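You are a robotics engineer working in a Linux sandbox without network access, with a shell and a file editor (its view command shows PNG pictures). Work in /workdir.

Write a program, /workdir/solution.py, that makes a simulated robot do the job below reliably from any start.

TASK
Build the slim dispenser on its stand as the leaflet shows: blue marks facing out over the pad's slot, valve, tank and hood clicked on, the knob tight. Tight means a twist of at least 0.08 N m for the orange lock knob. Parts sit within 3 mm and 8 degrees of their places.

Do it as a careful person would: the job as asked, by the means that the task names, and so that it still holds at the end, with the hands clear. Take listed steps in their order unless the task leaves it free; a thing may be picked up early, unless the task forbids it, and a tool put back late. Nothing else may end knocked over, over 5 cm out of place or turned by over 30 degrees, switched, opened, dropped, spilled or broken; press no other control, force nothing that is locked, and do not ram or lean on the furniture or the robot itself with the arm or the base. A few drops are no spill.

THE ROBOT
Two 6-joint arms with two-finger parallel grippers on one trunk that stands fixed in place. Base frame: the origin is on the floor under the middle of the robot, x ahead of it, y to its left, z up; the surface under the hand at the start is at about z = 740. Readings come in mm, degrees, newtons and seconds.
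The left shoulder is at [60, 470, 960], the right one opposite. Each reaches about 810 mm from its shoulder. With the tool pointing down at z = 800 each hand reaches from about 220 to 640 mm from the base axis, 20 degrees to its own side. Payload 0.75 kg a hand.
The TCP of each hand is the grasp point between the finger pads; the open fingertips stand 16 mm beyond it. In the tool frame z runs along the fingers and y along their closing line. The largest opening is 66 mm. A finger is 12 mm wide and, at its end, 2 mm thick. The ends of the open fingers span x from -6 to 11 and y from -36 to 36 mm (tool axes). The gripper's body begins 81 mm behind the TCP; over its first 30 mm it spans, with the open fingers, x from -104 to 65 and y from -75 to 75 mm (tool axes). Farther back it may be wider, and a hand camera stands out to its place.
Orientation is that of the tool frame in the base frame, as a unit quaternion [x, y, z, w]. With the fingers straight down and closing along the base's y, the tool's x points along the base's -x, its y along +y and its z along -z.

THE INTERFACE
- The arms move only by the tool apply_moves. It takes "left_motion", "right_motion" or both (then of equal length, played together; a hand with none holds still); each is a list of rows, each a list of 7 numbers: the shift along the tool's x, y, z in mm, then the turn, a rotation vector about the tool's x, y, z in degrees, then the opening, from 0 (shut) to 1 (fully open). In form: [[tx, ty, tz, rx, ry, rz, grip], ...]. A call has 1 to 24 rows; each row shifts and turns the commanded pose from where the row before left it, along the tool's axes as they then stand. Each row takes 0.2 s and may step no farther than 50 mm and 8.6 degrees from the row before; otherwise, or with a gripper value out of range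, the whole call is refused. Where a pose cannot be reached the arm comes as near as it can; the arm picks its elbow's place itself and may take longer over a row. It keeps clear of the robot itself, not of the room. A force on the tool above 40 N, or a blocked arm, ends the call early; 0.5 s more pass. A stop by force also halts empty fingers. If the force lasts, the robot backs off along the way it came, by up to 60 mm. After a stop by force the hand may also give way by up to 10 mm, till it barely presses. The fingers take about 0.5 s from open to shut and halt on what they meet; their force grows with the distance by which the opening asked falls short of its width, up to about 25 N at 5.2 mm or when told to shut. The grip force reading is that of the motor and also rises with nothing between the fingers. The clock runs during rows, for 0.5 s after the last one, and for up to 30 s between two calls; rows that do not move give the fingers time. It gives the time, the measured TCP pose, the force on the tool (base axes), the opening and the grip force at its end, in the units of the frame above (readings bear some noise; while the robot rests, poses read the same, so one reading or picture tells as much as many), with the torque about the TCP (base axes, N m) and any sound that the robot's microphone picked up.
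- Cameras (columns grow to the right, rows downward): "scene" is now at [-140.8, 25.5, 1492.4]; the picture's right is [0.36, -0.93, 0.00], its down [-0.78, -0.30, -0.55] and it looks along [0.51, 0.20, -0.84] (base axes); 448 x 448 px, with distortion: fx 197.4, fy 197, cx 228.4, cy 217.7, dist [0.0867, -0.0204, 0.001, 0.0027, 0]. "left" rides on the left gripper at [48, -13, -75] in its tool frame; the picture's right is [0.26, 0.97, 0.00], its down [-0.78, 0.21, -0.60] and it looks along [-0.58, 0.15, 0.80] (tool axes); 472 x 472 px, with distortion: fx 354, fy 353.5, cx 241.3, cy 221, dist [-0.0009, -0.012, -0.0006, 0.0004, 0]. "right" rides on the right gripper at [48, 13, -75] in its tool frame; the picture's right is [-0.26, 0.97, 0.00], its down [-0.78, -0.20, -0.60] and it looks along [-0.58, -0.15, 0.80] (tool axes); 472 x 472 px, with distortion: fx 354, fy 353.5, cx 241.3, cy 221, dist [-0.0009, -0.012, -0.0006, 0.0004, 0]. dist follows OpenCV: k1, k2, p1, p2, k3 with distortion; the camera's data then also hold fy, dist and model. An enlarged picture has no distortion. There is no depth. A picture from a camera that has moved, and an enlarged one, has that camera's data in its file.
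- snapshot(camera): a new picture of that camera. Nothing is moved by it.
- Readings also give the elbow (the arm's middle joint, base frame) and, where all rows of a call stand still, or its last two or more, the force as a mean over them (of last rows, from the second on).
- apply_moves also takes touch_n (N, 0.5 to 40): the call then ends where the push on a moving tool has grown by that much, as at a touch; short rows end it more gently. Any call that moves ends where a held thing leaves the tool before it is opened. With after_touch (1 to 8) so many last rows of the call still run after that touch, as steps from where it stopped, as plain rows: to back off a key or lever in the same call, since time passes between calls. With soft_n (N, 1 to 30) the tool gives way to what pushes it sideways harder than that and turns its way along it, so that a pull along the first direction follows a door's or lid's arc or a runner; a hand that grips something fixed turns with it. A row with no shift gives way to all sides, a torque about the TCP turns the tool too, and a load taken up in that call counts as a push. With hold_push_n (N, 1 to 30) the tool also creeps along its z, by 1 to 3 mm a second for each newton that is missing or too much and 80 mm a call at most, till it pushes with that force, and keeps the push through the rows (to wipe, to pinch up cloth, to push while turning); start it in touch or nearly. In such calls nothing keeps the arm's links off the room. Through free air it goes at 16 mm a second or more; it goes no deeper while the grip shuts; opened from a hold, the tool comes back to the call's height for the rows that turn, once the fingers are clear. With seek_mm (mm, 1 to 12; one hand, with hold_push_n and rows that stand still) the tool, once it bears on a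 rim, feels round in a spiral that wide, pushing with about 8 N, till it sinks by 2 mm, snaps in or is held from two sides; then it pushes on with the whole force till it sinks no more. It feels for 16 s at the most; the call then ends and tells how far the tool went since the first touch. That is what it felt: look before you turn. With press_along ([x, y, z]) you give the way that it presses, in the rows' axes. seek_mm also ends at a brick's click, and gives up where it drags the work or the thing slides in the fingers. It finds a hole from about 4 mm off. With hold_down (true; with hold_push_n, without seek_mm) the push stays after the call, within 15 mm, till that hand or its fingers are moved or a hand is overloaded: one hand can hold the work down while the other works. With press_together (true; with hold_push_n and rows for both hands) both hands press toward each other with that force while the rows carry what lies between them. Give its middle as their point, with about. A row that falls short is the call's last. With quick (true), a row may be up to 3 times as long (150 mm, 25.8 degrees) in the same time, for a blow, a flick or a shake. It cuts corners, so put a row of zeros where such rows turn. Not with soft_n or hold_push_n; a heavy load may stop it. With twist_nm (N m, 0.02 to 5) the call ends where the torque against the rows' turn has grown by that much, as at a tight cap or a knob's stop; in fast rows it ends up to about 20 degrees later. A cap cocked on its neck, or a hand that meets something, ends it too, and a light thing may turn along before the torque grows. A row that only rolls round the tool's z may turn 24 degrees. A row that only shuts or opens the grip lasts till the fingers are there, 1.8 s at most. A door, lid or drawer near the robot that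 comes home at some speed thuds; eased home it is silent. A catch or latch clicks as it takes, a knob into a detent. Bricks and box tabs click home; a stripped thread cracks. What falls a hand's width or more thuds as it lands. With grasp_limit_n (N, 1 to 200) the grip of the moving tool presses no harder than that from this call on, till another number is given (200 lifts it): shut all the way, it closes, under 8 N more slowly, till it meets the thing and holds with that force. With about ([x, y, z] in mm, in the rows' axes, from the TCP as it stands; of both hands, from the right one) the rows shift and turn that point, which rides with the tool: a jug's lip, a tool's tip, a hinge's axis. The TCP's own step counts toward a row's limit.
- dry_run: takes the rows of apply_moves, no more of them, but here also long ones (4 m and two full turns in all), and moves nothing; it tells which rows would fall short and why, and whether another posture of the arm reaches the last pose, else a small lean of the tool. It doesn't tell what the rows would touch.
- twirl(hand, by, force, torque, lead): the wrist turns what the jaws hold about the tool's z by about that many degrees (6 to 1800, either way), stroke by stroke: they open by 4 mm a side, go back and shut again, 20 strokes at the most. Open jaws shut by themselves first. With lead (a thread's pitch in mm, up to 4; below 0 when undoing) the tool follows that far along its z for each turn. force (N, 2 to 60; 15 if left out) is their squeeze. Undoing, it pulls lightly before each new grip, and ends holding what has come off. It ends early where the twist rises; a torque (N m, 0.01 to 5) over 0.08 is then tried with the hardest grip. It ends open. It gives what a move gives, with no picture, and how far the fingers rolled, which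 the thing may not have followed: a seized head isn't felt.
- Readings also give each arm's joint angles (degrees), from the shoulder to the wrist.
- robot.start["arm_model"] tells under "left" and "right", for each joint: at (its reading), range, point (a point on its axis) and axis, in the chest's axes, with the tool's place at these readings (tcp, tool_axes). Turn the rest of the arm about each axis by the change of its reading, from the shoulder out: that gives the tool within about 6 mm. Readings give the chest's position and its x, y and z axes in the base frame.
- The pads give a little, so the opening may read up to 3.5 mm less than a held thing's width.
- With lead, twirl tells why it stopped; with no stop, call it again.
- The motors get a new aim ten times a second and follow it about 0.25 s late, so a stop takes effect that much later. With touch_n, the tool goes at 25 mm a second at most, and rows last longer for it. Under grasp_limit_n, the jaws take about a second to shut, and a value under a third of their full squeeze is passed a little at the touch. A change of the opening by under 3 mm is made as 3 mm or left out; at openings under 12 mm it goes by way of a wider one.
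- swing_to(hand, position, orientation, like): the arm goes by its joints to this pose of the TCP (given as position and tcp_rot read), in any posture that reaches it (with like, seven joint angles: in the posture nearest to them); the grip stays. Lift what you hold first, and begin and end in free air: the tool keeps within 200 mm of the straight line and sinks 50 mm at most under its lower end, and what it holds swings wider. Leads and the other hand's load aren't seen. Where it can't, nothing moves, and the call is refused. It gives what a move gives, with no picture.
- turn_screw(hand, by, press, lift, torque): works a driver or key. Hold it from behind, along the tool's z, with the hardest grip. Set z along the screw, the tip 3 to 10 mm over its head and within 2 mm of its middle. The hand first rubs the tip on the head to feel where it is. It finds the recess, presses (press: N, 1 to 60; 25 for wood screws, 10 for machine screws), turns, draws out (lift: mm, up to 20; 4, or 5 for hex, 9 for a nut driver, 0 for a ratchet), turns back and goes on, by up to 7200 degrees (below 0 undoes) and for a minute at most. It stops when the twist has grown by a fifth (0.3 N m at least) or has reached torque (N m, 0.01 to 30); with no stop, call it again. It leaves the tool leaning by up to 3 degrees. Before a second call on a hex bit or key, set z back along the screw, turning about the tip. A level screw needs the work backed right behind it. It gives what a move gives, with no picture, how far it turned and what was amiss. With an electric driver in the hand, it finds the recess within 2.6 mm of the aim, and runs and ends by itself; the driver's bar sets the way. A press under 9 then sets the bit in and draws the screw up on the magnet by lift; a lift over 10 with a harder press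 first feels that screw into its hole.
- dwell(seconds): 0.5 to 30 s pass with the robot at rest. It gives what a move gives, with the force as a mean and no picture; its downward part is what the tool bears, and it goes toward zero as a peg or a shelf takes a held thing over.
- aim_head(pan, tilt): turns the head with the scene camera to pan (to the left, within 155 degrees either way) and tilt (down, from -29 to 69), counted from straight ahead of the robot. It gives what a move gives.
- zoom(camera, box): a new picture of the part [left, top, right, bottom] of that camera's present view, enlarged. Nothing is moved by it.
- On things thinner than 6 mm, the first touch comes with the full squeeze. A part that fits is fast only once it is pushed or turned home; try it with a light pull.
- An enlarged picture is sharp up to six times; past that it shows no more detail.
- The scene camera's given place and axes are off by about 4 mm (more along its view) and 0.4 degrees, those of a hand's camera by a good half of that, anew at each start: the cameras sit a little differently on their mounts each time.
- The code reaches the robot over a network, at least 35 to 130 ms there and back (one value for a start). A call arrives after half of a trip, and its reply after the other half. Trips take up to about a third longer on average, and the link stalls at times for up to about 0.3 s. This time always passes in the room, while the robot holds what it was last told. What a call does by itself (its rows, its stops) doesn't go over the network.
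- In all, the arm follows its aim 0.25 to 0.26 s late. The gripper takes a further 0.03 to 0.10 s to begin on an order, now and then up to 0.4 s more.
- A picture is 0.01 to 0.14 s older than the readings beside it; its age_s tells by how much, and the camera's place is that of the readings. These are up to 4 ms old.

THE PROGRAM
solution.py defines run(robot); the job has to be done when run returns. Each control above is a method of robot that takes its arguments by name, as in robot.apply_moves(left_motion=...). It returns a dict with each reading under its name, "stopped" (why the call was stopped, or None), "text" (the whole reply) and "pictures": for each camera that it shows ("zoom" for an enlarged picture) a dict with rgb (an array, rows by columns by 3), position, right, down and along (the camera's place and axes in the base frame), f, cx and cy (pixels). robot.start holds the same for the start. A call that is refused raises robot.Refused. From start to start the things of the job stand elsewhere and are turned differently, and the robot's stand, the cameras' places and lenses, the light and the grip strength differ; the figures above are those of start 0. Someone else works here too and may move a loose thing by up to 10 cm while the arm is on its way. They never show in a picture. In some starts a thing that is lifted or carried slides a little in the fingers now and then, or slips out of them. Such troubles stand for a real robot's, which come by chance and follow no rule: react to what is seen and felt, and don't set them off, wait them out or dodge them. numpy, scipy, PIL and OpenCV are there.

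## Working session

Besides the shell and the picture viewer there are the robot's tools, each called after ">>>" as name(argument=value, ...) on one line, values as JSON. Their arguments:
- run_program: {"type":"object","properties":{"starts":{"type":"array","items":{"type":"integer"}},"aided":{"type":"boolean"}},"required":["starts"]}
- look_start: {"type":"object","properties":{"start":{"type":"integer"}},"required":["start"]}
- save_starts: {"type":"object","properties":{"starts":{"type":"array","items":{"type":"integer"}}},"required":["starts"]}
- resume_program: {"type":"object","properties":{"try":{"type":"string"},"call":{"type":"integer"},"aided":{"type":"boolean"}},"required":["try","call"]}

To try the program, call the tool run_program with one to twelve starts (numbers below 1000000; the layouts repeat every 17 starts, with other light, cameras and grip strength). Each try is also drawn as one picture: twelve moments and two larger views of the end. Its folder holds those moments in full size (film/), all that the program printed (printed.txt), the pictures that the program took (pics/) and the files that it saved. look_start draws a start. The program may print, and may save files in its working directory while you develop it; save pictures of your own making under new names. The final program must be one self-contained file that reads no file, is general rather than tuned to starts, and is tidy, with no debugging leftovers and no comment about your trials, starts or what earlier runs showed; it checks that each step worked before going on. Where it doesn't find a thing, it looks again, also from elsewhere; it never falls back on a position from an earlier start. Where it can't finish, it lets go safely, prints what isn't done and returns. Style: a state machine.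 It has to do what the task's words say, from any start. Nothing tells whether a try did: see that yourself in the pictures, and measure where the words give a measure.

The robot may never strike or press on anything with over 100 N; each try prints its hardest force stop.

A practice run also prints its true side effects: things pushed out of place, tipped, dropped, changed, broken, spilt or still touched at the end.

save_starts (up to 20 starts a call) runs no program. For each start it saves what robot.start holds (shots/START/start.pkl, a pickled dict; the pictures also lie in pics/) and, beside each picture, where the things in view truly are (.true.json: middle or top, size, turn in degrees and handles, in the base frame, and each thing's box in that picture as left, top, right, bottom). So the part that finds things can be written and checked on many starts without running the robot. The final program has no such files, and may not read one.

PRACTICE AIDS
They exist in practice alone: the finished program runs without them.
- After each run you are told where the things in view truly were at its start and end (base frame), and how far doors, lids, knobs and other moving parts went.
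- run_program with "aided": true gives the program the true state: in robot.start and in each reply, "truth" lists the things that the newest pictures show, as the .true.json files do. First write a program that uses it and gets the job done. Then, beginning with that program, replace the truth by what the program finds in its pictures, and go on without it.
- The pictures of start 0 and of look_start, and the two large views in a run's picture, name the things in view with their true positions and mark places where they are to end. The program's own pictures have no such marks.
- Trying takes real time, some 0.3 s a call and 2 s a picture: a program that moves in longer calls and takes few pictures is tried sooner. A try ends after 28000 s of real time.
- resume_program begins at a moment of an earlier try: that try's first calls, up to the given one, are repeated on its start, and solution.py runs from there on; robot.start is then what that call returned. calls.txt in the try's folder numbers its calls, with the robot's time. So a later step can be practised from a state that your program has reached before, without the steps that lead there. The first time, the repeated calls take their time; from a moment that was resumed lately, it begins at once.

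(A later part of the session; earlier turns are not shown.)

```bash
cd /workdir; cat src/k_build.py
```

```text
# --------------------------------------------------------------------------- the job

SUPPORT = dict(nozzle='stand', pump='nozzle', valve='pump', tank='stand', pad='stand', strainer='tank', hood='tank', knob='hood')
RIM = dict(PASSING, tank=9, hood=6)     # how far above its seat a part meets the rim that it goes into or over
INSIDE = dict(                          # and from where on it is caught there, so that pulling it back could undo the stack
    nozzle=15, pump=4.5, valve=4.5, tank=4.5, pad=8, strainer=20, hood=3.3, knob=8)
PROUD = dict(valve=1.5, tank=1.5, hood=1.5, knob=6.2)   # and how far it rests till it is clicked or screwed on
SETTLING = dict(strainer=0, knob=1)     # N; these go down by themselves, and a push would only rock the stack
CLICKS = ('valve', 'tank', 'hood')
TOPS = dict(                            # the opening and the height at which the fingertips press on a part
    nozzle=(17, 40), pump=(19, 36), valve=(0, 19), tank=(36, 152), pad=(0, 63), strainer=(31, 37), hood=(40, 24))
BASE = np.array(list(product((-48, 33), (-28, 28), (29, 52))))          # the regions that are watched while a part goes on
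TOP = np.array(list(product((-33, 33), (-28, 28), (160, 187))))
TWIST = 0.14                            # N m; what the knob needs, with a margin for the reading
PATIENCE = 10                           # setbacks with one part before giving up


class Builder:
    """The state machine. Each state is a method that returns the next one."""

    def __init__(self, robot):
        self.world, self.refusal = World(robot), robot.Refused
        self.link, self.todo = self.world.link, list(PARTS)
        self.move = self.hand = self.part = self.shun = self.arc = self.trouble = None
        self.setbacks = self.pecks = self.presses = self.unheard = self.unseen = self.vain = 0
        self.heights, self.twists, self.drag = [], [], None

    def run(self):
        state = self.wake
        while state:
            try:
                state = state()
            except (Setback, self.refusal) as trouble:
                self.setbacks, self.trouble = self.setbacks + 1, trouble
                state = self.recover if self.setbacks < PATIENCE + 4 else self.let_go if state != self.let_go else None
        print('Not fitted: %s; %s.' % (', '.join(self.todo), self.trouble) if self.todo else 'The dispenser is built.')

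    # ----------------------------------------------------------------------- finding and choosing

    def wake(self):
        for hand in self.world.hands:
            self.world.gauge(hand)
        return self.survey

    def survey(self):
        world = self.world
        for hand in world.hands:
            world.park(hand)
        if not self.todo or self.setbacks >= PATIENCE:
            return None
        view = world.panorama()
        if self.setbacks and self.part and (self.unsupported(0) or not self.part.found):
            self.take_stock(view)
        world.search(view, self.todo, self.part if self.part and self.part.name == self.todo[0] else None)
        due = world.things[self.todo[0]]
        if self.vain > 1:
            due.found, self.vain = False, 0
        return self.plan if due.found else self.scout

    def take_stock(self, view):
        """Puts the parts that are no longer on their seats back on the list."""
        things = self.world.things
        for name in reversed(PARTS):
            if name not in self.todo:
                things[name].found = self.world.observe(view, things[name]) is not False
        self.todo = [name for name in PARTS if name in self.todo or not things[name].found]

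    def scout(self):
        """Looks for the next part with the hands' cameras, on its seat and from over several places of the bench."""
        world = self.world
        due = world.things[self.todo[0]]
        places = [(x, y, TABLE) for x, y in ((380, -170), (350, 60), (380, 300), (620, 320), (560, 110), (590, -150))]
        for place in [apply(world.stand.pose @ due.kind.seat, due.shape.middle)] * world.stand.found + places:
            hand = world.hands[int(place[1] < 0)]
            T = vantage(world, hand, np.array([place]), leans=(0, 12), distances=(330, 400))
            if T is not None:
                hand.arm.set_opening(WIDEST)
                world.travel(hand, T)
                if world.stand.found and hand.lens.covers(world.stand.corners):
                    world.look(hand.lens, [world.stand])
                hand.drift()
                world.search(hand.lens.view(), [due.name], due)
                due.found = due.found and world.credible(hand.lens, due)
                world.park(hand)
            if due.found:
                return self.plan
        raise Setback('the %s is nowhere to be seen' % due.name)

    def plan(self):
        """Chooses the next move: of the next part, or else of a later one that is in its way."""
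        world = self.world
        part = self.part = world.things[self.todo[0]]
        if self.mounted() and (self.presses < 4 or part.kind in (HOOD, KNOB)):      # pulling these would undo the stack
            return self.wind if part.kind is KNOB and not self.tight() else self.press
        self.shun, self.pecks, self.presses, self.heights, self.twists = None, 0, 0, [], []
        self.move = Planner(world, part, self.setbacks).first_move()
        for other in sorted(self.near(part, 120), key=lambda thing: np.linalg.norm(thing.middle - part.middle)):
            if self.move is None and other.name in self.todo and Planner(world, part, without=[other]).first_move():
                self.shun = part.middle
                self.move = Planner(world, other, self.setbacks, shun=self.shun).first_move()
        self.move = self.move or best_shove(world, part, self.setbacks)
        if self.move is None:
            part.found = False
            raise Setback('no hand can take the %s' % part.name)
        self.hand, self.part = self.move.hand, self.move.part
        return self.approach

    def near(self, part, reach):
        return [thing for thing in self.world.known([part]) if thing.name not in ('leaflet', 'neighbour')
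                and np.linalg.norm(thing.middle - part.middle) < reach + thing.shape.radius]

    # ----------------------------------------------------------------------- picking up

    def gripping(self):
        """The tool's pose for the planned grip, as the part lies now."""
        return self.part.pose @ self.move.grip.pose

    def confirm(self, others=()):
        """Measures the part with the hand that is about to take it."""
        part = self.part
        part.found = bool(self.world.look(self.hand.lens, [part, *others], part.corners))
        self.vain = 0 if part.found else self.vain + 1
        if not part.found or max(gap(part.pose, self.move.start)) > 30:
            raise Setback('the %s is not where it was' % part.name)

    def approach(self):
        self.hand.arm.set_opening(self.move.grip.opening)
        self.world.travel(self.hand, backed(self.gripping(), STANDOFF))
        self.part.loosen(lying_cover(2.0, 2.0), self.part.middle)
        self.confirm(self.near(self.part, 50))
        return self.shove if len(self.move.path) else self.grasp

    def shove(self):
        """Pushes a part that no hand can take to where one can."""
        hand, part = self.hand, self.part
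        hand.arm.set_opening(0)
        hand.glide(backed(self.gripping(), 40))
        if self.world.look(hand.lens, [part]) is False:
            raise Setback('the %s is not where it was' % part.name)
        hand.glide(self.gripping(), 8)
        hand.arm.touching, path = True, part.pose @ self.move.path
        part.found, self.setbacks = False, self.setbacks + 1
        hand.follow([T for a, b in zip(path, path[1:]) for T in line(a, b, 6)] + [path[-2]])
        hand.withdraw()
        return self.survey

    def grasp(self):
        hand, part = self.hand, self.part
        hand.glide(backed(self.gripping(), 35))
        for back in (14, 3):
            self.confirm()
            hand.steer(backed(self.gripping(), back))
        self.confirm()
        for _ in range(3):
            hand.creep(self.gripping())
            if np.linalg.norm(hand.miss(self.gripping())) < 1.2:
                break
        hand.arm.touching = True
        hand.arm.set_opening(0, grasp_limit_n=200)
        if hand.empty or abs(hand.width - self.move.grip.width + 1.3) > 3:
            raise Setback('the fingers missed the %s' % part.name)
        hand.drift()
        hand.held, hand.held_width, self.unseen = part, hand.width, 0
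        part.hang_on(hand.tool)
        self.inspect()
        return self.lift

    def inspect(self):
        """Measures how the part sits in the fingers."""
        hand, part = self.hand, self.part
        for mm, degrees in ((1.0, 2.0), (4.0, 8.0)):
            part.loosen(spread(mm, degrees), apply(hand.pose, TIP))
            if self.world.look(hand.lens, [part]) is not False:
                self.unseen = 0
                return
        self.unseen += 1
        raise Setback('the %s does not show in the fingers' % part.name)

    def lift(self):
        """Lifts the part till it is clear of everything."""
        world, hand = self.world, self.hand
        for mm in (rise(world, self.part), 30, 30, 30, 30, 30):
            if hand.arm.touching or (world.room(hand) < 10 and hand.posture(raised(hand.pose, mm)) is not None):
                hand.glide(raised(hand.pose, mm), 7)
                hand.arm.touching = False
        if self.unseen < 2:
            self.inspect()
        return self.carry

    # ----------------------------------------------------------------------- putting in place

    def support(self):
        return self.world.things[SUPPORT[self.part.name]]

    def unsupported(self, misses=2):
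        """Whether the top of the stack has been missed in more views than that."""
        return self.support().kind in (TANK, HOOD) and self.support().name not in self.todo and self.support().misses > misses

    def seat(self):
        """Where the part belongs, going by the thing that it goes on."""
        return self.support().pose @ inv(self.support().kind.seat) @ self.part.kind.seat

    def offset(self):
        """How far the part is to the side of its seat and above it, in mm, and how far it is turned from it."""
        error, turns = inv(self.seat()) @ self.part.pose, self.part.kind.turns
        turned = min(gap(error, spin(z=a))[1] for a in turns) if turns else angle(error[:3, 2], UP)
        return np.hypot(error[0, 3], error[1, 3]), error[2, 3], turned

    def mounted(self):
        aside, height, turned = self.offset()
        return aside < 3.5 and turned < 9 and -4 < height < INSIDE[self.part.name] + 0.7

    def placing(self, height=0.0):
        """The tool's pose that holds the part so high over its goal. After misses, the aim circles round the seat."""
        under = self.support() if self.move.seats else self.world.stand
        dither = turn(UP * 137 * self.pecks)[0] * np.clip(0.25 * (self.pecks - 2), 0, 0.9)
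        return pose(dither + UP * height) @ under.pose @ inv(under.kind.seat) @ self.move.goal @ inv(self.part.local)

    def foot(self):
        return self.part.local[:3, 3]

    def miss(self, height=0.0):
        """From so high over its goal to where the foot of the part is."""
        return self.hand.miss(self.placing(height), self.foot())

    def carry(self):
        """Brings the part over its goal. One that has slid out of measure is put down, to be taken anew."""
        world, hand, part = self.world, self.hand, self.part
        askew = self.unseen > 1
        aside = askew or self.setbacks >= PATIENCE or self.unsupported()
        move = Planner(world, part, shun=world.stand.middle if aside else self.shun).first_move()
        if move is None:
            raise Setback('there is no place for the %s' % part.name)
        self.move = move
        if askew:
            world.travel(hand, self.placing(LIFT + 15 + TABLE - apply(self.placing(), hand.load())[:, 2].min()))
            return self.set_down
        world.travel(hand, self.placing(PASSING[part.name] + 30 if move.seats else LIFT), self.inspect if part.kind is TANK else None)
        self.inspect()
        if not move.seats:
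            hand.glide(self.placing(12), 6)
            return self.set_down
        joint = apply(self.seat(), part.shape.points[::3] * (1, 1, 0) + UP * (RIM[part.name] + 2))
        self.watch()
        T = vantage(world, world.other(hand), joint, unit(joint.mean(0) - hand.camera.pose[:3, 3]), [part])
        if T is not None:
            world.travel(world.other(hand), T)
        return self.align

    def watch(self):
        """Measures the part against what it goes on, with each camera that has them in sight, and gives what each one
        tells. Where a camera misses it, the part or the arm is not where it seems, and it looks again with more doubt."""
        world, part = self.world, self.part
        site = np.r_[part.corners, apply(world.stand.pose, BASE if part.kind.seat[2, 3] < 100 else TOP)]
        things = list(dict.fromkeys([part, self.support(), world.stand] + [world.things['tank']] * (part.kind is PAD)))
        before, seen = part.pose, []
        if part.name in MARKS and part.sure < 1:
            world.look(world.head, [part])
        if part.kind is HOOD:
            world.look(world.head, things, np.r_[site, self.support().corners])
        for hand in (self.hand, world.other(self.hand)):
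            if hand.lens.covers(part.corners) and gap(hand.camera.pose, part.pose)[0] < 450:
                seen.append(world.look(hand.lens, things, site))
                if seen[-1] is False:
                    frame, doubt = (self.hand.tool, spread(5.0, 1.0)) if self.hand.held else (part, spread(3.0, 4.0))
                    frame.loosen(doubt, part.middle)
                    seen[-1] = world.look(hand.lens, things, site)
        if gap(before, part.pose)[1] > 90:
            raise Setback('the %s faces the wrong way' % part.name)
        return seen

    def align(self):
        """Brings the part down to just over the rim, in line with it. The hood has next to no play."""
        hand, name = self.hand, self.part.name
        rim = RIM[name]
        for height in sorted({PASSING[name] + 17, rim + 17, rim + 10}, reverse=True):
            if height < self.miss()[2] + 2:
                if False in self.watch() and not self.pecks and self.setbacks < 3:
                    raise Setback('the cameras disagree about the %s' % name)
                hand.steer(self.placing(height), self.foot())
        for _ in range(3):
            self.watch()
            error = twist_between(hand.pose, self.placing())[3:]
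            if np.linalg.norm(error) < 1.5 and (name != 'hood' or abs(error[2]) < 0.4):
                break
            hand.glide(self.placing(rim + 8), 6)
        if self.unsupported():
            raise Setback('the %s is not on its seat' % self.support().name)
        hand.creep(self.placing(rim + 4), self.foot())
        self.watch()
        for _ in range(4):
            miss = self.miss(rim)
            if np.hypot(miss[0], miss[1]) < 0.7:
                break
            hand.creep(self.placing(rim + max(miss[2] - 0.5, 2)), self.foot())
        return self.insert

    def set_down(self):
        self.hand.descend(self.placing(), self.foot())
        return self.release

    def insert(self):
        """Lowers the part onto its seat. Where it lands on the rim instead, it is lifted off for another go."""
        hand, name = self.hand, self.part.name
        before, proud = self.miss()[2], PROUD.get(name, 0)
        for _ in range(3):
            hand.descend(self.placing(proud), self.foot(), RIM[name] - proud)
            if not proud + 2.5 < self.miss()[2] < RIM[name] - 1:
                break
        hand.bear((SETTLING.get(name, 4),))
        self.support().loosen(spread(0.3, 0.1), self.support().middle)
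        self.inspect()
        self.watch()
        _, height, turned = self.offset()
        sinking = proud + 2.5 < height < min(before, RIM[name]) - 1.5
        if height < INSIDE[name] and turned < (4 if name == 'hood' else 8) and not sinking:
            return self.click if name in CLICKS else self.release
        hand.bear((0,))
        if sinking:
            return self.insert
        hand.creep(self.placing(max(RIM[name] + 5, height + 4)), self.foot())
        hand.arm.touching = False
        self.pecks += 1
        if self.pecks % (8 if name == 'hood' else 4) == 0:
            self.support().loosen(spread(2.0, 0.5), self.support().middle)
            self.part.sure = 0.0
            raise Setback('the %s does not go in' % name)
        return self.align

    def click(self):
        self.hand.bear((10, 16, 22), self.latched)
        self.hand.bear((0,))
        return self.release

    def release(self):
        hand, part = self.hand, self.part
        hand.held = None
        part.hang_on(self.world.stand)
        hand.arm.set_opening(hand.held_width + 14)
        hand.withdraw(10 * (part.pose[2, 2] > 0.9))
        if not self.move.seats:
            part.loosen(spread(1.5, 2.0), part.middle)
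        return self.verify if self.move.seats else self.survey

    # ----------------------------------------------------------------------- making fast

    def latched(self):
        """Whether as many catches were heard to hold as there should be by now."""
        wanted = sum(name not in self.todo[1:] for name in CLICKS)
        return self.link.snaps - self.link.pops + self.unheard >= wanted

    def reach_top(self, thing, height, opening):
        """Brings the handiest hand near to the top of a part that sits in its place."""
        world, point = self.world, apply(thing.pose, UP * height)
        hand, self.arc = widest_arc(world, thing, point, opening)
        self.hand = hand
        world.park(world.other(hand))
        hand.arm.set_opening(opening)
        world.travel(hand, backed(pose(point) @ self.arc[len(self.arc) // 2], 45))
        self.review()

    def review(self):
        """Measures the part anew where it sits."""
        for thing, doubt in ((self.support(), spread(0.5, 0.2)), (self.part, spread(1.5, 1.5))):
            if thing is not self.world.stand:
                thing.loosen(doubt, thing.middle)
        self.part.found = any(self.watch())
        if not self.part.found or not self.mounted():
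            raise Setback('the %s is not on its seat' % self.part.name)

    def press(self):
        """Presses the part home with the fingertips, and all that lies under it. The catches do not take under a
        push on the knob, so the fingertips go on the hood to both sides of it. A loose part is also set upright."""
        thing = self.support() if self.part.kind is KNOB else self.part
        opening, height = TOPS[thing.name]
        self.presses += 1
        self.reach_top(thing, height, opening)
        hand, T = self.hand, self.arc[len(self.arc) // 2]
        edge = TIP + (5 * (T[2, 0] < -0.1), 0, 0)

        def touching(above):
            return pose(apply(thing.pose, UP * height) + UP * above - apply(T, edge)) @ T

        hand.glide(touching(10), 8)
        self.watch()
        hand.creep(touching(4), edge)
        hand.descend(touching(0), edge)
        if thing.name in CLICKS:
            hand.bear((6, 11, 16, 21, 26)[:3 + self.presses], self.latched)
        else:
            hand.bear((3,))
            hand.creep(pose((apply(self.seat(), UP * height) - apply(thing.pose, UP * height)) * (1, 1, 0)) @ hand.pose)
            hand.bear((8,))
        hand.bear((3,))
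        hand.withdraw(15)
        return self.verify

    def around(self, i, sunk=0.0):
        """A pose of the arc round the knob. Leaning fingers reach a little past its axis, so as not to slide off."""
        ahead = self.arc[i][:3, 2] * (1, 1, 0)
        return pose(apply(self.part.pose, UP * (4 + 3 * np.linalg.norm(ahead) - sunk)) + 5 * ahead) @ self.arc[i]

    def stroke(self, stops, grip):
        """Turns the knob along the arc with a grip of so many N. Gives the mean of the twists read at the stops after
        the first, or None where the fingers lost hold."""
        hand, first, twists = self.hand, stops[0], []
        here = min(range(len(self.arc)), key=lambda i: gap(self.arc[i], hand.pose)[1])
        hand.follow([self.around(i) for i in [*range(here, first, -1), first]])
        self.review()
        for _ in range(2):
            if np.linalg.norm(hand.miss(self.around(first))) > 0.6:
                hand.creep(self.around(first))
        hand.arm.touching = True
        if grip:
            hand.arm.set_opening(0, grasp_limit_n=grip)
        for start, end in zip(stops, stops[1:]):
            if hand.arm.follow([hand.as_read(self.around(i, (i - first) / (stops[-1] - first))) for i in range(start + 1, end + 1)]):
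                hand.arm.set_opening(42)
                hand.withdraw()
                return None
            twists.append(hand.twist_about(self.part.middle))
        hand.arm.set_opening(42)
        hand.arm.touching = False
        return np.mean(twists)

    def tight(self):
        return sum(twist > TWIST for twist in self.twists) >= 2

    def wind(self):
        """Brings the open fingers round the knob."""
        self.reach_top(self.part, 6, 42)
        self.hand.glide(self.around(len(self.arc) // 2), 8)
        self.drag = None
        return self.run_down

    def run_down(self):
        """Runs the knob down its thread, with a grip so light that it hardly rocks the stack."""
        stalled = len(self.heights) > 3 and self.heights[-4] - 0.3 < self.heights[-1] < 3
        if stalled or len(self.heights) * len(self.arc) > 700:
            return self.tighten
        held = self.stroke((0, len(self.arc) - 1), 1.5) is not None
        self.heights.append(self.offset()[1])
        return self.run_down if held else self.wind

    def tighten(self):
        """Turns the knob on in short, firm strokes, which slip when it is tight. The twist on it is what the arm
        reads beyond its own drag, as felt with open fingers."""
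        stops = np.unique(np.clip(len(self.arc) // 2 + np.array([-5, 0, 2, 4]), 0, len(self.arc) - 1))
        if self.drag is None:
            self.drag = self.stroke(stops, 0)
            return self.wind if self.drag is None else self.tighten
        if len(self.twists) > 60:
            raise Setback('the knob does not get tight')
        twist = self.stroke(stops, min(10 + 2.5 * sum(twist > TWIST / 3 for twist in self.twists), 24))
        self.twists.append(0.0 if twist is None else twist - self.drag)
        if twist is None:
            return self.wind
        if not self.tight():
            return self.tighten
        self.hand.withdraw()
        return self.verify

    def verify(self):
        """Goes on to the next part only when this one is seen to be home and heard to be fast."""
        part = self.part
        self.review()
        if part.kind is KNOB and not self.tight():
            return self.wind
        (_, height, turned), fast = self.offset(), self.latched() or part.name not in PROUD
        if self.presses < 4 and not (fast and (height < 1.3 and turned < 3.5 or part.kind is KNOB or self.presses > 1)):
            return self.press
        if height > 2.5 + (part.kind is KNOB) or not (fast or self.setbacks > 2):
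            raise Setback('the %s does not go home' % part.name)
        if part.name in PROUD:
            self.unheard = sum(name not in self.todo[1:] for name in CLICKS) - self.link.snaps + self.link.pops
        part.put(self.world.stand.pose @ part.kind.seat, spread(0.4, 0.3), self.world.stand)
        self.todo.remove(part.name)
        self.setbacks = self.presses = 0
        return self.survey

    # ----------------------------------------------------------------------- setbacks

    def recover(self):
        """Carries on with a part that is still in the fingers; else backs the hands off and looks at everything anew."""
        world = self.world
        for hand in world.hands:
            if hand.slipped:
                self.link.call('dwell', seconds=1)
                hand.held_width, hand.held.misses, self.unseen = hand.width, 1, 2
                if hand.empty:
                    hand.held.found, hand.held = False, None
            if hand.held:
                world.park(world.other(hand))
                return self.release if self.move.seats and self.mounted() else self.lift
            if hand.arm.touching or world.room(hand) < 10:
                hand.arm.set_opening(hand.width + 14)
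                hand.withdraw()
        return self.survey

    def let_go(self):
        """The last resort: lowers a part that is still in the fingers till it bears on something, and lets go."""
        for hand in self.world.hands:
            part, hand.held = hand.held, None
            if part:
                hand.descend(raised(hand.pose, TABLE - apply(part.pose, part.shape.points)[:, 2].min()), TIP)
            if hand.arm.touching:
                hand.arm.set_opening(hand.width + 14)
                hand.withdraw()
        return None


def run(robot):
    Builder(robot).run()
```

```bash
cd /workdir; cat src/i_plan.py
```

```text
# --------------------------------------------------------------------------- choosing hands, grips and places

STANDOFF = 80.0                         # how far back from a grip the hand takes its first look
LIFT = 35.0
PLAYS = (18, 9)                         # by how much the jaws open wider than a part, as a rule and in a tight spot
LEANS = (15, 25, 35, 45, 55, 70, 90, 110, 125, 135, 145, 155)           # of the tool against a part's z
SPARE_LEANS = (50, 62, 80, 100, 118, 130)
REGRIP = 4.0                            # the price of putting a part down and taking it anew
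HOLDS = dict(                           # the width between the fingers, and from where to where along the part's z
    nozzle=(24, 29, 40), pump=(28, 13, 36), valve=(22, 8, 19), tank=(56, 112, 142), pad=(46, 38, 61),
    strainer=(40.6, 26, 37), hood=(56, 4, 24), knob=(26.6, 0.5, 14))
PASSING = dict(                         # how far above its seat a part clears all that it goes into or over
    nozzle=29, pump=8, valve=8, tank=66, pad=16, strainer=26, hood=20, knob=9)


class Grip:
    """The tool's pose in a part's frame."""

    def __init__(self, T, width, cost=0.0, play=PLAYS[0]):
        self.pose, self.width, self.cost, self.opening = T, width, cost, min(width + play, WIDEST)


@lru_cache
def grips(name):
    """The grips on a part, leaving out those that its symmetry repeats. The tank is as broad as the jaws open, so
    lying flat it is taken by the step under its neck or by the wall at its open end. Where the hood's sides are out
    of reach, its stud will do."""
    kind, (width, low, high) = PARTS[name], HOLDS[name]
    found = []
    for lean in (0, 180, *np.outer(LEANS + SPARE_LEANS * (kind is not TANK), (1, -1)).flat):
        sine, cosine = np.sin(np.radians(lean)), np.cos(np.radians(lean))
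        z = (low + high) / 2 - max((high - low) / 2 - 1.3 - 5 * abs(sine), 0) * np.clip(2 * cosine, -1, 1)
        found.append(Grip(leaning((2 * sine, 0, z), 0, lean), width, float(abs(lean) in SPARE_LEANS)))
        if kind is TANK and abs(lean) <= 70:
            found.append(Grip(leaning((0, -8 * sine, 143 + 5 * abs(sine)), 90, lean), 59, 1.0))
        if kind is TANK and abs(lean) >= 125:
            found += [Grip(leaning((x, 16 * sine, 14 * cosine ** 2 + 2), 90, lean), 3, 1.0) for x in (-31.5, 31.5)]
        if kind is HOOD and abs(lean) >= 110:
            found.append(Grip(leaning((2 * sine, 0, 11), 0, lean), width, 2.0))
        if kind is HOOD and lean in (25, 35, 45, 55):
            found += [Grip(spin(z=a) @ leaning((4 * sine, 0, 25.3 + 5 * sine), 0, lean), 6, 5.0) for a in range(0, 180, 20)]
    if kind is TANK:
        found += [Grip(leaning((0, -15 * np.sign(lean), 143 + 5 * np.sin(np.radians(abs(lean)))), 90, lean), 59, 2.0)
                  for lean in np.outer((45, 55, 70, 79), (1, -1)).flat]
    if kind.turns == (0,):
        found += [Grip(spin(z=180) @ grip.pose, grip.width, grip.cost) for grip in found]
    return [grip for grip in found if min(
        solid.distance(np.eye(4), apply(grip.pose, gripper_points(grip.opening)[0])).min() for solid in kind.solids) > 0.3]


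def alike(kind, T, rolls=(0,)):
    """The poses that look the same as T, as far as they can be gripped."""
    turns = kind.turns or heading(-T[2]) + (np.arange(0, 360, 15) if abs(T[2, 2]) > 0.95 else np.add.outer((0, 180), rolls).ravel())
    return np.array([T @ spin(z=a) for a in turns])


def rise(world, part):
    """How far a part is lifted before it may go sideways."""
    off_seat = part.middle - apply(world.stand.pose @ part.kind.seat, part.shape.middle)
    return max(LIFT, PASSING[part.name] + 20 - off_seat[2]) if np.hypot(off_seat[0], off_seat[1]) < 20 else LIFT


class Move:
    """A hand takes a part with a grip and brings it to a goal, which is its seat or a place on the table; or it
    shoves the part with its fingers shut, along a path that is given in the part's frame."""

    def __init__(self, cost, part, hand, grip, goal=None, seats=False, path=()):
        self.cost, self.part, self.hand, self.grip, self.goal, self.seats = cost, part, hand, grip, goal, seats
        self.start, self.path = part.pose, path


class Planner:
    """Finds the cheapest chain of moves that brings a part to its seat, by way of the table where need be.

    Place 0 is where the part is, place 1 its seat and the others lie on the table. Each place has a row for each of
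    the poses that look alike there, and `prices` holds what it costs a hand to be at a row with a grip. The prices
    are varied after setbacks, so that another way gets its turn. With `shun`, the first move has to end on the table
    and well away from that point. With `starts`, the part is taken to be at whichever of those poses suits best."""

    def __init__(self, world, part, setbacks=0, without=(), shun=None, starts=()):
        self.world, self.part, self.without, self.shun = world, part, [part, *without], shun
        self.ample = 20 if starts else 8
        holder = next((hand for hand in world.hands if hand.held is part), None)
        self.grips = grips(part.name) + ([Grip(inv(part.local), holder.held_width + 1.5)] if holder else [])
        self.whims = np.random.default_rng(setbacks).random((2, 1, len(self.grips))) * min(0.7 * max(setbacks - 1, 0), 3)
        self.rows, self.places = np.zeros((0, 4, 4)), np.zeros(0, int)
        self.prices, self.checked, self.plays = np.zeros((2, 0, len(self.grips))), set(), {}
        here = [part.pose[None]] if holder else [alike(part.kind, T, (0, -12, 12, -24, 24)) for T in starts or [part.pose]]
        self.add(np.concatenate(here)[None], rise(world, part))
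        self.add(alike(part.kind, world.stand.pose @ part.kind.seat)[None], PASSING[part.name] + 20)
        if holder:
            self.prices[:, 0] = np.inf
            self.prices[world.hands.index(holder), 0, -1] = 0
            self.checked.add((world.hands.index(holder), 0, len(self.grips) - 1))

    def add(self, poses, lift, extra=0.0):
        """Adds places, each given as its rows, which may have extra prices."""
        rows = poses.reshape(-1, 4, 4)
        tools = rows[:, None] @ np.array([grip.pose for grip in self.grips])
        lean = np.degrees(np.arccos(np.clip(-tools[..., 2, 2], -1, 1))) * np.where(tools[..., 2, 0] < 0.01, 1, -1)
        base = (np.minimum(abs(lean - 25), abs(lean + 25) + 20) / 40) ** 2 + [grip.cost for grip in self.grips]
        base += (tools[..., 2, 1] / 0.3) ** 2 + np.broadcast_to(extra, poses.shape[:2]).reshape(-1, 1)
        usable = (abs(lean) < 75) & (abs(tools[..., 2, 1]) < 0.45)
        usable &= (tools[..., 2, :3] @ BODY_SHAPE.points.T).min(-1) + tools[..., 2, 3] > TABLE + 8
        prices, T = np.full((2, *base.shape), np.inf), tools[usable]
        for i, hand in enumerate(self.world.hands):
            prices[i][usable] = base[usable] + hand.strain(T) + hand.strain(backed(T, STANDOFF)) / 2 + hand.strain(raised(T, lift)) / 2
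        first = self.places[-1] + 1 if len(self.places) else 0
        self.places = np.r_[self.places, first + np.repeat(np.arange(len(poses)), poses.shape[1])]
        self.rows, self.prices = np.r_[self.rows, rows], np.concatenate([self.prices, prices + self.whims], 1)

    def add_table(self):
        world, kind = self.world, self.part.kind
        spots = apply(world.stand.pose, list(product(range(-200, 161, 30), range(-300, 401, 35), [2])))
        spots = spots[np.minimum(world.inset(spots), world.spare(spots, self.without)) > 25]
        box = np.array(list(product(*np.linspace(kind.shape.low, kind.shape.high, 3).T)))
        for rests in kind.steady:
            span = 360 if abs(rests[0][2, 2]) < 0.99 else 360 // len(kind.turns) if kind.turns else 1
            turned = np.array([np.concatenate([alike(kind, spin(z=yaw) @ T) for T in rests]) for yaw in range(0, span, 15)])
            outline = spots[:, None, None] + np.array([apply(T, box) * (1, 1, 0) for T in turned[:, 0]])
            room = np.minimum(world.inset(outline) + 10, world.spare(outline, self.without)).min(-1)
            poses = np.array([shift(x, y, TABLE) for x, y, _ in spots])[:, None, None] @ turned
            tipping = 2.0 * (np.arange(turned.shape[1]) * len(rests) >= turned.shape[1])
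            self.add(poses[room > 14], LIFT, (np.maximum(50 - room[room > 14, None], 0) / 25) ** 2 + tipping)

    def tightness(self, i, row, k):
        """The price of the room that a hand has at a row, coming and going with its fingers open."""
        hand, grip = self.world.hands[i], self.grips[k]
        T, idle = self.rows[row] @ grip.pose, self.world.other(hand).home
        postures = [hand.posture(P) for P in [backed(T, back) for back in (0, 10, 30, 55, STANDOFF)] + [raised(T, LIFT)]]
        for surcharge, play in enumerate([12] if self.places[row] else PLAYS):
            opening = min(grip.width + play, WIDEST)
            spares = list(takewhile(lambda spare: spare >= 0, (
                -1 if q is None else self.world.clearance(hand, q, opening, self.without, other_at=idle) for q in postures)))
            if len(spares) == len(postures):
                self.plays[i, row, k] = play
                return surcharge + 2 * (max(self.ample - min(spares[1:]), 0) / 8) ** 2
        return np.inf

    def chain(self):
        """The cheapest chain at present prices: its cost, and the hand, row and grip at which each move starts and ends."""
        starts = np.searchsorted(self.places, np.arange(self.places[-1] + 1))
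        value = np.full(len(starts), np.inf)
        for _ in range(4):
            value[:2] = np.inf, 0
            arriving = self.prices + value[self.places, None]
            leaving = self.prices + arriving.min(1, keepdims=True)
            value = REGRIP + np.minimum.reduceat(leaving.min((0, 2)), starts)
        steps, place, cost = [], 0, None
        while place != 1 and len(steps) < 8:
            ends = arriving
            if place == 0 and self.shun is not None:
                near = (self.places == 1) | (np.linalg.norm(self.rows[:, :2, 3] - self.shun[:2], axis=1) < 140)
                ends = np.where(near[:, None], np.inf, arriving)
            rows = np.nonzero(self.places == place)[0]
            total = self.prices[:, rows] + ends.min(1, keepdims=True)
            i, row, k = np.unravel_index(total.argmin(), total.shape)
            cost = total.min() if cost is None else cost
            if cost == np.inf:
                break
            steps += [(i, rows[row], k), (i, ends[i, :, k].argmin(), k)]
            place = self.places[steps[-1][1]]
        return cost, steps

    def check(self, steps):
        for step in set(steps) - self.checked:
            self.prices[step] += self.tightness(*step)
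            self.checked.add(step)

    def solved(self):
        """The cheapest chain whose every step has had its room checked. Where the way out of the first place is
        blocked, the next cheapest ones are checked along with it."""
        first = self.prices[:, :np.sum(self.places == 0)]
        for _ in range(400):
            cost, steps = self.chain()
            if self.checked.issuperset(steps):
                return cost, steps
            self.check(steps)
            if self.prices[steps[0]] == np.inf:
                ranked = zip(*np.unravel_index(np.argsort(first, None)[:np.isfinite(first).sum()], first.shape))
                self.check([step for step in ranked if step not in self.checked][:12])
        return np.inf, []

    def best(self):
        cost, steps = self.solved()
        if cost <= REGRIP + 2 or np.isinf(self.prices[:, self.places == 0]).all():
            return cost, steps
        self.add_table()
        return self.solved()

    def first_move(self):
        cost, steps = self.best()
        if not steps:
            return None
        (i, start, k), (_, end, _) = steps[:2]
        grip = self.grips[k]
        turned = inv(self.part.pose) @ self.rows[start]
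        return Move(cost, self.part, self.world.hands[i], Grip(turned @ grip.pose, grip.width, play=self.plays.get(steps[0], 0)),
                    inv(self.world.stand.pose) @ self.rows[end] @ inv(turned), self.places[end] == 1)


def shoves(world, part):
    """The ways in which shut fingers can slide or swing a part over the table, each as the hand, the tool's poses
    and the part's likely pose at the end. Pushed off its middle, it turns about a point on the other side of that."""
    half, level = (part.shape.high - part.shape.low) / 2, np.argsort(abs(part.pose[2, :3]))[:2]

    def free(swing):
        points = apply(swing @ part.pose, part.kind.surface)
        return world.spare(points, [part]).min() > -8 and world.inset(points).min() > -0.3 * part.shape.radius

    for (i, j), side, share in product((level, level[::-1]), (1, -1), (-0.7, 0.001, 0.7)):
        way, off = side * unit(part.pose[:3, i] * (1, 1, 0)), share * half[j] * unit(part.pose[:3, j] * (1, 1, 0))
        pivot = part.middle - off * np.mean(half[level] ** 2) / (off @ off)
        tip = part.middle + off - way * (half[i] + 7)
        rate = np.degrees(1 / np.cross(tip - pivot, way)[2])
        swings = list(takewhile(free, (turned_about(np.eye(4), pivot, turn(UP * rate * mm)) for mm in range(0, 130, 10))))
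        for hand, lean in product(world.hands, (0, 20)):
            def roomy(T, without=(part,)):
                return hand.strain(T) < 3 and world.clearance(hand, hand.posture(T), 0, without, other_at=world.other(hand).home) > 1

            ahead = heading(tip - hand.chain.shoulder)
            start = leaning(tip - 18 * way, ahead, lean)
            if roomy(start, ()) and roomy(backed(start, STANDOFF), ()):
                path = list(takewhile(roomy, (leaning(apply(M, tip), ahead, lean) for M in swings)))
                yield from ((hand, [start] + path[:n + 1], swings[n] @ part.pose) for n in range(3, len(path)))


def best_shove(world, part, setbacks):
    """The shove after which a part is easiest to bring to its seat."""
    options = list(shoves(world, part))
    planner = Planner(world, part, setbacks, starts=[end for _, _, end in options])
    cost, steps = planner.best()
    if not options or not steps:
        return None
    hand, path, _ = options[steps[0][1] * len(options) // np.sum(planner.places == 0)]
    return Move(cost, part, hand, Grip(inv(part.pose) @ path[0], 30), path=inv(part.pose) @ path)


def cheapest(options, surcharge):
    """The best of the pairs of price and option, once a costly surcharge is added to those that could still win."""
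    best = np.inf, None
    for cost, option in sorted(options, key=lambda pair: pair[0]):
        if cost >= best[0] - 0.1:
            break
        best = min(best, (cost + surcharge(option), option), key=lambda pair: pair[0])
    return best


def vantage(world, hand, points, across=np.zeros(3), without=(), leans=(30, 45, 58), distances=(170, 230, 300, 380)):
    """A pose from which the hand's camera sees the points, as far as can be at right angles to `across`."""
    centre, mount = points.mean(0), hand.camera.local
    sight = unit(mount[:3, 2] - 0.33 * mount[:3, 1])
    blockers = [(thing.shape, thing.pose) for thing in world.known(without)] + world.other(hand).blockers(False)
    options = []
    for azimuth in heading(centre - hand.chain.shoulder) + np.arange(-90, 91, 15):
        for lean in leans:
            for distance in distances:
                T = leaning((0, 0, 0), azimuth, lean)
                way = T[:3, :3] @ sight
                T[:3, 3] = centre - way * distance - T[:3, :3] @ mount[:3, 3]
                options.append((hand.strain(T) + distance / 200 + 2 * (way @ across) ** 2 + way[2] ** 2, T))

    def surcharge(T):
        if world.clearance(hand, hand.posture(T), WIDEST) < 20:
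            return np.inf
        return 8 * blocked(apply(T, mount[:3, 3]), points, blockers).mean()

    return cheapest(options, surcharge)[1]


def widest_arc(world, part, point, opening):
    """The hand that can circle farthest round an upright with its fingertips at a point on it, and its poses on the
    way, clockwise and relative to that point. The less the tool leans, the truer it runs."""
    options = []
    for hand, lean in product(world.hands, (0, 15, 25, 35, 45, 55)):
        def easy(T):
            T = pose(point) @ T
            return (hand.strain(T) < 2.5 and hand.posture(backed(T, 45)) is not None
                    and world.clearance(hand, hand.posture(raised(T, 10)), opening, [part], other_at=world.other(hand).home) > 2)

        poses = [leaning((0, 0, 0), heading(point - hand.chain.shoulder) + aside, lean) for aside in range(90, -91, -5)]
        arcs = [list(arc) for good, arc in groupby(poses, easy) if good]
        options += [(5 * len(arc) - 1.5 * lean, hand, arc) for arc in arcs]
    if not options:
        raise Setback('no hand can get at the top of the %s' % part.name)
    return max(options, key=lambda option: option[0])[1:]
```

```bash
cd /workdir; cat src/g_hand.py src/e_arm.py
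```

```text
# --------------------------------------------------------------------------- a hand with its camera

FLEX = spread(1.8, 0.6)                 # what the joints' offsets leave unexplained
BODY_SHAPE = Shape([moved(block(*solid.half[:2], -solid.half[2], solid.half[2], 'dark'), solid.placed) for solid in BODY])
LIMB_SHAPE = Shape([block(35, 35, -20, 325, 'dark')])


class Hand:
    """One arm in terms of where its tool truly is."""

    def __init__(self, link, belief, side):
        self.link, self.side, self.arm = link, side, Arm(link, side)
        self.chain = self.arm.chain
        self.joints = Joints(belief, self.arm)
        self.tool = Frame(belief, np.eye(4), self.joints, FLEX)
        picture = link.robot.start['pictures'][side]
        self.camera = Frame(belief, inv(self.arm.read) @ camera_of(picture), self.tool, spread(2.4, 0.25))
        self.lens = Lens(link, side, picture, self.camera)
        self.low, self.high = (self.chain.limits + (5, -5)).T
        self.low[[2, 4]] = 20, 14
        self.held, self.held_width, self.drifted_at = None, 0.0, self.arm.read
        self.home = self.chain.solve(leaning(self.chain.shoulder + (230, 0, 75), 0, 0))

    @property
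    def pose(self):
        return self.tool.pose

    @property
    def q(self):
        return self.arm.q + self.joints.offsets

    @property
    def width(self):
        return round(self.arm.width, 1)

    def posture(self, T):
        """True joint angles for a true pose, or None where the arm cannot take it."""
        q = self.chain.solve(T @ inv(self.tool.local))
        return q if self.allows(q) else None

    def allows(self, q):
        return ((self.low < q - self.joints.offsets) & (q - self.joints.offsets < self.high)).all(-1)

    def strain(self, T):
        """How awkward one pose or many are for the arm, from 0 to infinity."""
        q = self.chain.solve(T @ inv(self.tool.local))
        near = np.maximum(self.low + (10, 15, 50, 70, 25, 25) - q, q - self.high + (10, 10, 25, 70, 12, 25))
        return np.where(self.allows(q), (np.maximum(near / (10, 10, 20, 40, 15, 20), 0) ** 2).sum(-1), np.inf)

    def at(self, q):
        return self.chain.tool(q) @ self.tool.local

    def skeleton(self, q):
        """Shoulder, elbow and wrist."""
        moves = self.chain.links(q)
        return np.array([apply(moves[i], self.chain.points[i]) for i in (1, 2, 4)])

    def spheres(self, q):
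        """Centres and radii of balls that enclose the arm and its gripper."""
        shoulder, elbow, wrist = self.skeleton(q)
        gripper = apply(self.at(q), [(0, 40, -100), (0, -40, -100), (-65, 0, -120), (35, 0, -100), (0, 0, -45), (0, 0, -5)])
        centres = np.r_[np.linspace(shoulder, elbow, 6), np.linspace(elbow, wrist, 7)[1:], gripper]
        return centres, np.r_[np.full(12, 45.0), 52, 52, 58, 48, 55, 38]

    def blockers(self, own_view):
        fingers = [(finger_shape(self.width), self.pose)]
        if own_view:
            return fingers
        joints = self.skeleton(self.q)
        limbs = [(LIMB_SHAPE, pose(a, align(UP, b - a))) for a, b in zip(joints, joints[1:])]
        return fingers + [(BODY_SHAPE, self.pose)] + limbs

    def load(self):
        """Points all over the held part, in the tool's frame. One that is not seen where it was may have swung down
        about the fingertips, as far as to hang from them."""
        if not self.held:
            return np.zeros((0, 3))
        points = apply(self.held.local, self.held.kind.surface)
        if not self.held.misses:
            return points
        lies, down = points.mean(0) - TIP, -self.pose[2, :3]
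        swing = wrap(heading(down[[2, 0]]) - heading(lies[[2, 0]]))
        return np.concatenate([(points - TIP) @ turn([0, share * swing, 0]).T + TIP for share in np.linspace(0, 1, 5)])

    def drift(self):
        """Lets go of what was known about the flex, by as much as the arm has moved."""
        mm, degrees = gap(self.drifted_at, self.arm.read)
        if mm + degrees > 0.3:
            kept = np.exp(-(mm / 200 + degrees / 40) ** 2 / 2 - 0.002 - mm / 3000)
            self.tool.fade(kept)
            self.tool.belief.cover[self.tool.slot, self.tool.slot] += (1 - kept ** 2) * FLEX
            self.tool.local, self.drifted_at = blend(np.eye(4), self.tool.local, kept), self.arm.read

    def as_read(self, T):
        q = self.chain.solve(T @ inv(self.tool.local))
        if np.isnan(q).any():
            raise Setback('a pose lies out of reach')
        return q - self.joints.offsets

    @property
    def empty(self):
        return self.arm.width < 0.8

    @property
    def slipped(self):
        return self.held is not None and (self.empty or self.arm.width < self.held_width - 2.5)

    def checked(self, trouble):
        if self.slipped:
            raise Setback('the %s slipped' % self.held.name)
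        if trouble:
            raise Setback('the %s arm was stopped: %s' % (self.side, trouble))

    def follow(self, poses):
        self.checked(self.arm.follow([self.as_read(T) for T in poses]))

    def glide(self, T, mm=12.0):
        """A straight move."""
        self.follow(line(self.pose, T, mm, mm / 3))

    def creep(self, T, point=TIP, mm=4.0):
        """A short move that brings a point of the tool to where the pose has it."""
        self.checked(self.arm.creep(point, -self.miss(T, point), mm))

    def steer(self, T, point=TIP):
        """Creeps to a pose, or glides where the tool also has to turn."""
        if gap(self.pose, T)[1] > 1.2:
            self.glide(T, 6)
        else:
            self.creep(T, point)

    def descend(self, T, point, rim=0.0):
        """Lets a point of the tool down to where a pose has it, or till it gets no further. The steps are short round
        the height of the rim; below that the tool is guided, and only large errors to the side are steered against."""
        self.arm.touching, owed, step = True, 0.0, 0.0
        for _ in range(20 + int(self.miss(T, point)[2] / 5)):
            miss = self.miss(T, point)
            if miss[2] < -1.5 or owed > (2 if miss[2] < rim + 1 else step + 1):
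                break
            step, aside = np.clip(abs(miss[2] - rim) - 1.5, 1.5, np.clip(miss[2] + 1, 1.5, 5)), miss * (1, 1, 0)
            if miss[2] < rim - 1:
                aside *= max(1 - 1.3 / max(np.linalg.norm(aside), 0.1), 0)
            self.creep(pose(-aside - UP * step) @ self.pose, point)
            owed = max(0.8 * owed + step - (miss[2] - self.miss(T, point)[2]) - 0.15 * step, 0)

    def bear(self, forces, enough=lambda: False):
        """Pushes down with one force after the other, as long as the tool stays on what it bears on."""
        start = self.pose
        for force in forces:
            self.checked(self.arm.push(-UP * force))
            if enough() or gap(start, self.pose)[0] > 9:
                break

    def withdraw(self, rise=0.0):
        """Lifts the tool by so many mm and backs it off along its z, as far as the arm allows."""
        start = raised(self.pose, rise)
        ends = [backed(start, mm) for mm in (60, 45, 30, 15)]
        self.follow(line(self.pose, start, 5) + line(start, next((T for T in ends if self.posture(T) is not None), start), 12))
        self.arm.touching = False

    def miss(self, T, point=TIP):
        """From where a pose has a point of the tool to where it is."""
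        return apply(self.pose, point) - apply(T, point)

    def twist_about(self, point):
        """The torque on the tool about the upright through a point, in N m."""
        return self.arm.reading('moment')[2] + np.cross(self.pose[:3, 3] - point, self.arm.force)[2] / 1000

    def swing(self, route, check=None):
        """A move through the postures of a route, in short pieces where there is something to check on the way."""
        stops = [self.arm.q] + [q - self.joints.offsets for q in route]
        postures = [q for a, b in zip(stops, stops[1:]) for q in self.arm.sweep(a, b, 22.0 if self.held else 35.0)]
        while check and len(postures) > 7:
            self.checked(self.arm.follow(postures[:5]))
            postures = postures[5:]
            check()
        self.checked(self.arm.follow(postures))


class Lens:
    """Takes enlarged pictures of given places."""

    def __init__(self, link, name, picture, frame):
        self.link, self.name, self.frame = link, name, frame
        self.f, self.centre, self.size = picture['f'], np.array([picture['cx'], picture['cy']]), len(picture['rgb'])

    def pixels(self, points):
        local = apply(inv(self.frame.pose), points)
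        return self.centre + self.f * local[..., :2] / np.maximum(local[..., 2:], 1.0)

    def covers(self, points):
        return (np.abs(self.pixels(points) - self.size / 2) < self.size / 2).all(-1).mean() > 0.2

    def view(self, points=None, margin=0.0):
        """A picture of the points with so many mm round them; of everything where none are given."""
        low, high = np.zeros(2), np.full(2, self.size)
        if points is not None:
            uv = self.pixels(points)
            extra = self.f * margin / np.linalg.norm(points - self.frame.pose[:3, 3], axis=1).min()
            low, high = np.clip(uv.min(0) - extra, 0, self.size), np.clip(uv.max(0) + extra, 0, self.size)
        half = max((high - low).max(), self.size / 6) / 2
        middle = np.clip((low + high) / 2, half, self.size - half)
        return View(self.link.zoom(self.name, [*(middle - half), *(middle + half)]), self.frame)
# --------------------------------------------------------------------------- moving an arm

STIFFNESS = np.array([1.5, 3.8, 3.2, 0.5, 1.0, 0.3])        # N m per degree
JITTER = np.diag([0.45, 0.45, 0.45, 0.2, 0.2, 0.2]) ** 2    # the error that each move brings anew


class Setback(Exception):
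    """A step did not work out; the state machine decides how to go on."""


def nudged(T, twist):
    return pose(T[:3, 3] + twist[:3], turn(twist[3:]) @ T[:3, :3])


def twist_between(A, B):
    return np.r_[B[:3, 3] - A[:3, 3], turn_of(B @ inv(A))]


def line(A, B, mm=35.0, degrees=7.0):
    far, turned = gap(A, B)
    n = int(max(1, np.ceil(far / mm), np.ceil(turned / degrees)))
    return [blend(A, B, (i + 1) / n) for i in range(n)]


class Link:
    """The robot with its newest reading. A catch snaps as it takes and pops as it lets go; both are counted."""

    def __init__(self, robot):
        self.robot, self.reading, self.snaps, self.pops = robot, robot.start, 0, 0

    def call(self, control, **arguments):
        self.reading = getattr(self.robot, control)(**arguments)
        for row in self.reading['text'].split('\n'):
            if row.startswith('heard'):
                self.snaps, self.pops = self.snaps + row.count('snap'), self.pops + row.count('pop')
        return self.reading

    def snapshot(self, camera):
        return self.robot.snapshot(camera=camera)['pictures'][camera]

    def zoom(self, camera, box):
        return self.robot.zoom(camera=camera, box=[int(round(v)) for v in box])['pictures']['zoom']


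class Arm:
    """Moves one arm in terms of its readings. Each joint trails its aim by a steady sag and by the slack of its
    friction, on the side that it last came from; both are learnt as it goes, while the tool touches nothing."""

    def __init__(self, link, side):
        self.link, self.side = link, side
        self.chain = Chain(link.robot.start['arm_model'][side], chest_of(link.robot.start))
        self.aim, self.solved = self.read, (None, None)
        self.sag, self.scale, self.ways = np.zeros(6), np.ones(6), np.zeros(6)
        self.cover = np.diag(np.r_[np.full(6, 0.4), np.full(6, 0.2)] ** 2)
        self.grip, self.touching = min(self.width / WIDEST, 1.0), False

    def reading(self, name):
        return np.array(self.link.reading[self.side + '_' + name], float)

    @property
    def read(self):
        return tool_of(self.link.reading, self.side)

    @property
    def width(self):
        return float(self.reading('grip_width'))

    @property
    def force(self):
        return self.reading('wrist_force')

    @property
    def q(self):
        if self.solved[0] is not self.link.reading:
            q = self.chain.solve(self.read)
            self.solved = self.link.reading, self.reading('joint angles')[TURNING] if np.isnan(q).any() else q
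        return self.solved[1]

    def friction(self, q):
        """Degrees by which each moving joint usually trails its aim; the shoulder's share grows with its load."""
        wrist = apply(self.chain.tool(q), self.chain.wrist) - self.chain.shoulder
        return np.array([0.26, 0.1 + 0.0015 * np.hypot(wrist[0], wrist[1]), 0.42, 0.15, 0.1, 0.15])

    def lead(self, q, ways):
        return self.sag + self.scale * self.friction(q) * ways

    def aim_for(self, q, lead):
        return nudged(self.chain.tool(q), self.chain.jacobian(q) @ lead)

    def learn(self, moved):
        J = self.chain.jacobian(self.q)
        slopes = np.c_[J, J * self.friction(self.q) * self.ways]
        self.cover += np.diag(np.r_[np.full(6, min(0.035 + 0.012 * moved, 0.4)), np.full(6, 0.01)] ** 2)
        gain = self.cover @ slopes.T @ np.linalg.inv(slopes @ self.cover @ slopes.T + JITTER)
        step = gain @ (twist_between(self.read, self.aim) - J @ self.lead(self.q, self.ways))
        self.sag, self.scale = self.sag + step[:6], np.clip(self.scale + step[6:], 0.5, 1.8)
        self.cover -= gain @ slopes @ self.cover

    def send(self, aims, **options):
        """Plays the poses as rows. Returns why the robot ended early, or None."""
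        poses = []
        for T in aims:
            poses += line(poses[-1] if poses else self.aim, T, 49.0, 8.5)
        for first in range(0, len(poses), 24):
            rows = []
            for T in poses[first:first + 24]:
                step = inv(self.aim) @ T
                rows.append([*map(float, step[:3, 3]), *map(float, turn_of(step)), float(self.grip)])
                self.aim = T
            reply = self.link.call('apply_moves', **{self.side + '_motion': rows}, **options)
            trouble = reply['stopped'] or next((l for l in reply['text'].split('\n') if 'out of reach' in l), None)
            if trouble:
                self.aim, self.sag, self.ways = self.read, np.zeros(6), np.zeros(6)
                self.cover[:6, :6] += np.eye(6) * 0.5 ** 2
                return trouble
        return None

    def follow(self, postures, **options):
        """Takes the joints through the postures."""
        start = last = self.q
        aims = []
        for q in postures:
            self.ways = np.where(np.abs(q - last) > 0.005, np.sign(q - last), self.ways)
            aims.append(self.aim_for(q, self.lead(q, self.ways)))
            last = q
        trouble = self.send(aims, **options)
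        if not trouble and not self.touching:
            self.learn(np.abs(self.q - start)[:3].sum() + 0.2 * np.abs(self.q - start)[3:].sum())
        return trouble

    def creep(self, point, step, mm):
        """Moves a point of the tool by a small step. The aim is only shifted, as that is far more exact than turning
        it; the shift is the one that works out best once each joint has taken up its slack."""
        J, band = self.chain.jacobian(self.q), self.scale * self.friction(self.q)
        effect = (lever(self.read[:3, :3] @ point) @ J)[:3] * np.array([[1], [1], [0.4]])
        doubt = (0.12 * band) ** 2 * (effect ** 2).sum(0)
        grid = np.array(list(product(np.linspace(-1, 1, 13), repeat=3)))
        best = step
        for reach in (24, 8, 2.5, 0.8, 0.2):
            shifts = best + reach * grid
            taut = self.ways + shifts @ np.linalg.inv(J)[:, :3].T / band
            ways = np.clip(taut, -1, 1)
            miss = ((taut - ways) * band) @ effect.T - step * (1, 1, 0.4)
            chosen = np.argmin((miss ** 2).sum(1) + (ways - self.ways) ** 2 @ doubt + 1e-3 * (shifts ** 2).sum(1))
            best = shifts[chosen]
        self.ways = ways[chosen]
        rows = int(np.linalg.norm(step) / mm) + 1
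        return self.send([pose(best * (i + 1) / rows) @ self.aim for i in range(rows)])

    def push(self, force, rows=4):
        """Builds up a force (N, base frame) where the tool is, by giving each joint the deflection that it takes."""
        torque = np.degrees(self.chain.jacobian(self.q)[:3].T @ force) / 1000
        self.ways, self.touching = np.clip(torque / (0.3 * STIFFNESS * self.friction(self.q)), -1, 1), True
        aim = self.aim_for(self.q, self.lead(self.q, self.ways) + torque / STIFFNESS)
        return self.send([blend(self.aim, aim, (i + 1) / rows) for i in range(rows)])

    def sweep(self, q_from, q_to, mm=35.0):
        """Postures along the straight way in joint space, a row apart."""
        probe = [self.chain.tool(q_from + s * (q_to - q_from)) for s in np.linspace(0, 1, 9)]
        steps = np.array([gap(a, b) for a, b in zip(probe, probe[1:])]).max(0) * 8
        n = int(max(1, np.ceil(steps[0] / mm), np.ceil(steps[1] / 7.0)))
        return list(np.linspace(q_from, q_to, n + 1)[1:])

    def set_opening(self, mm, **options):
        self.grip = float(np.clip(mm / WIDEST, 0, 1))
        return self.send([self.aim], **options)
```

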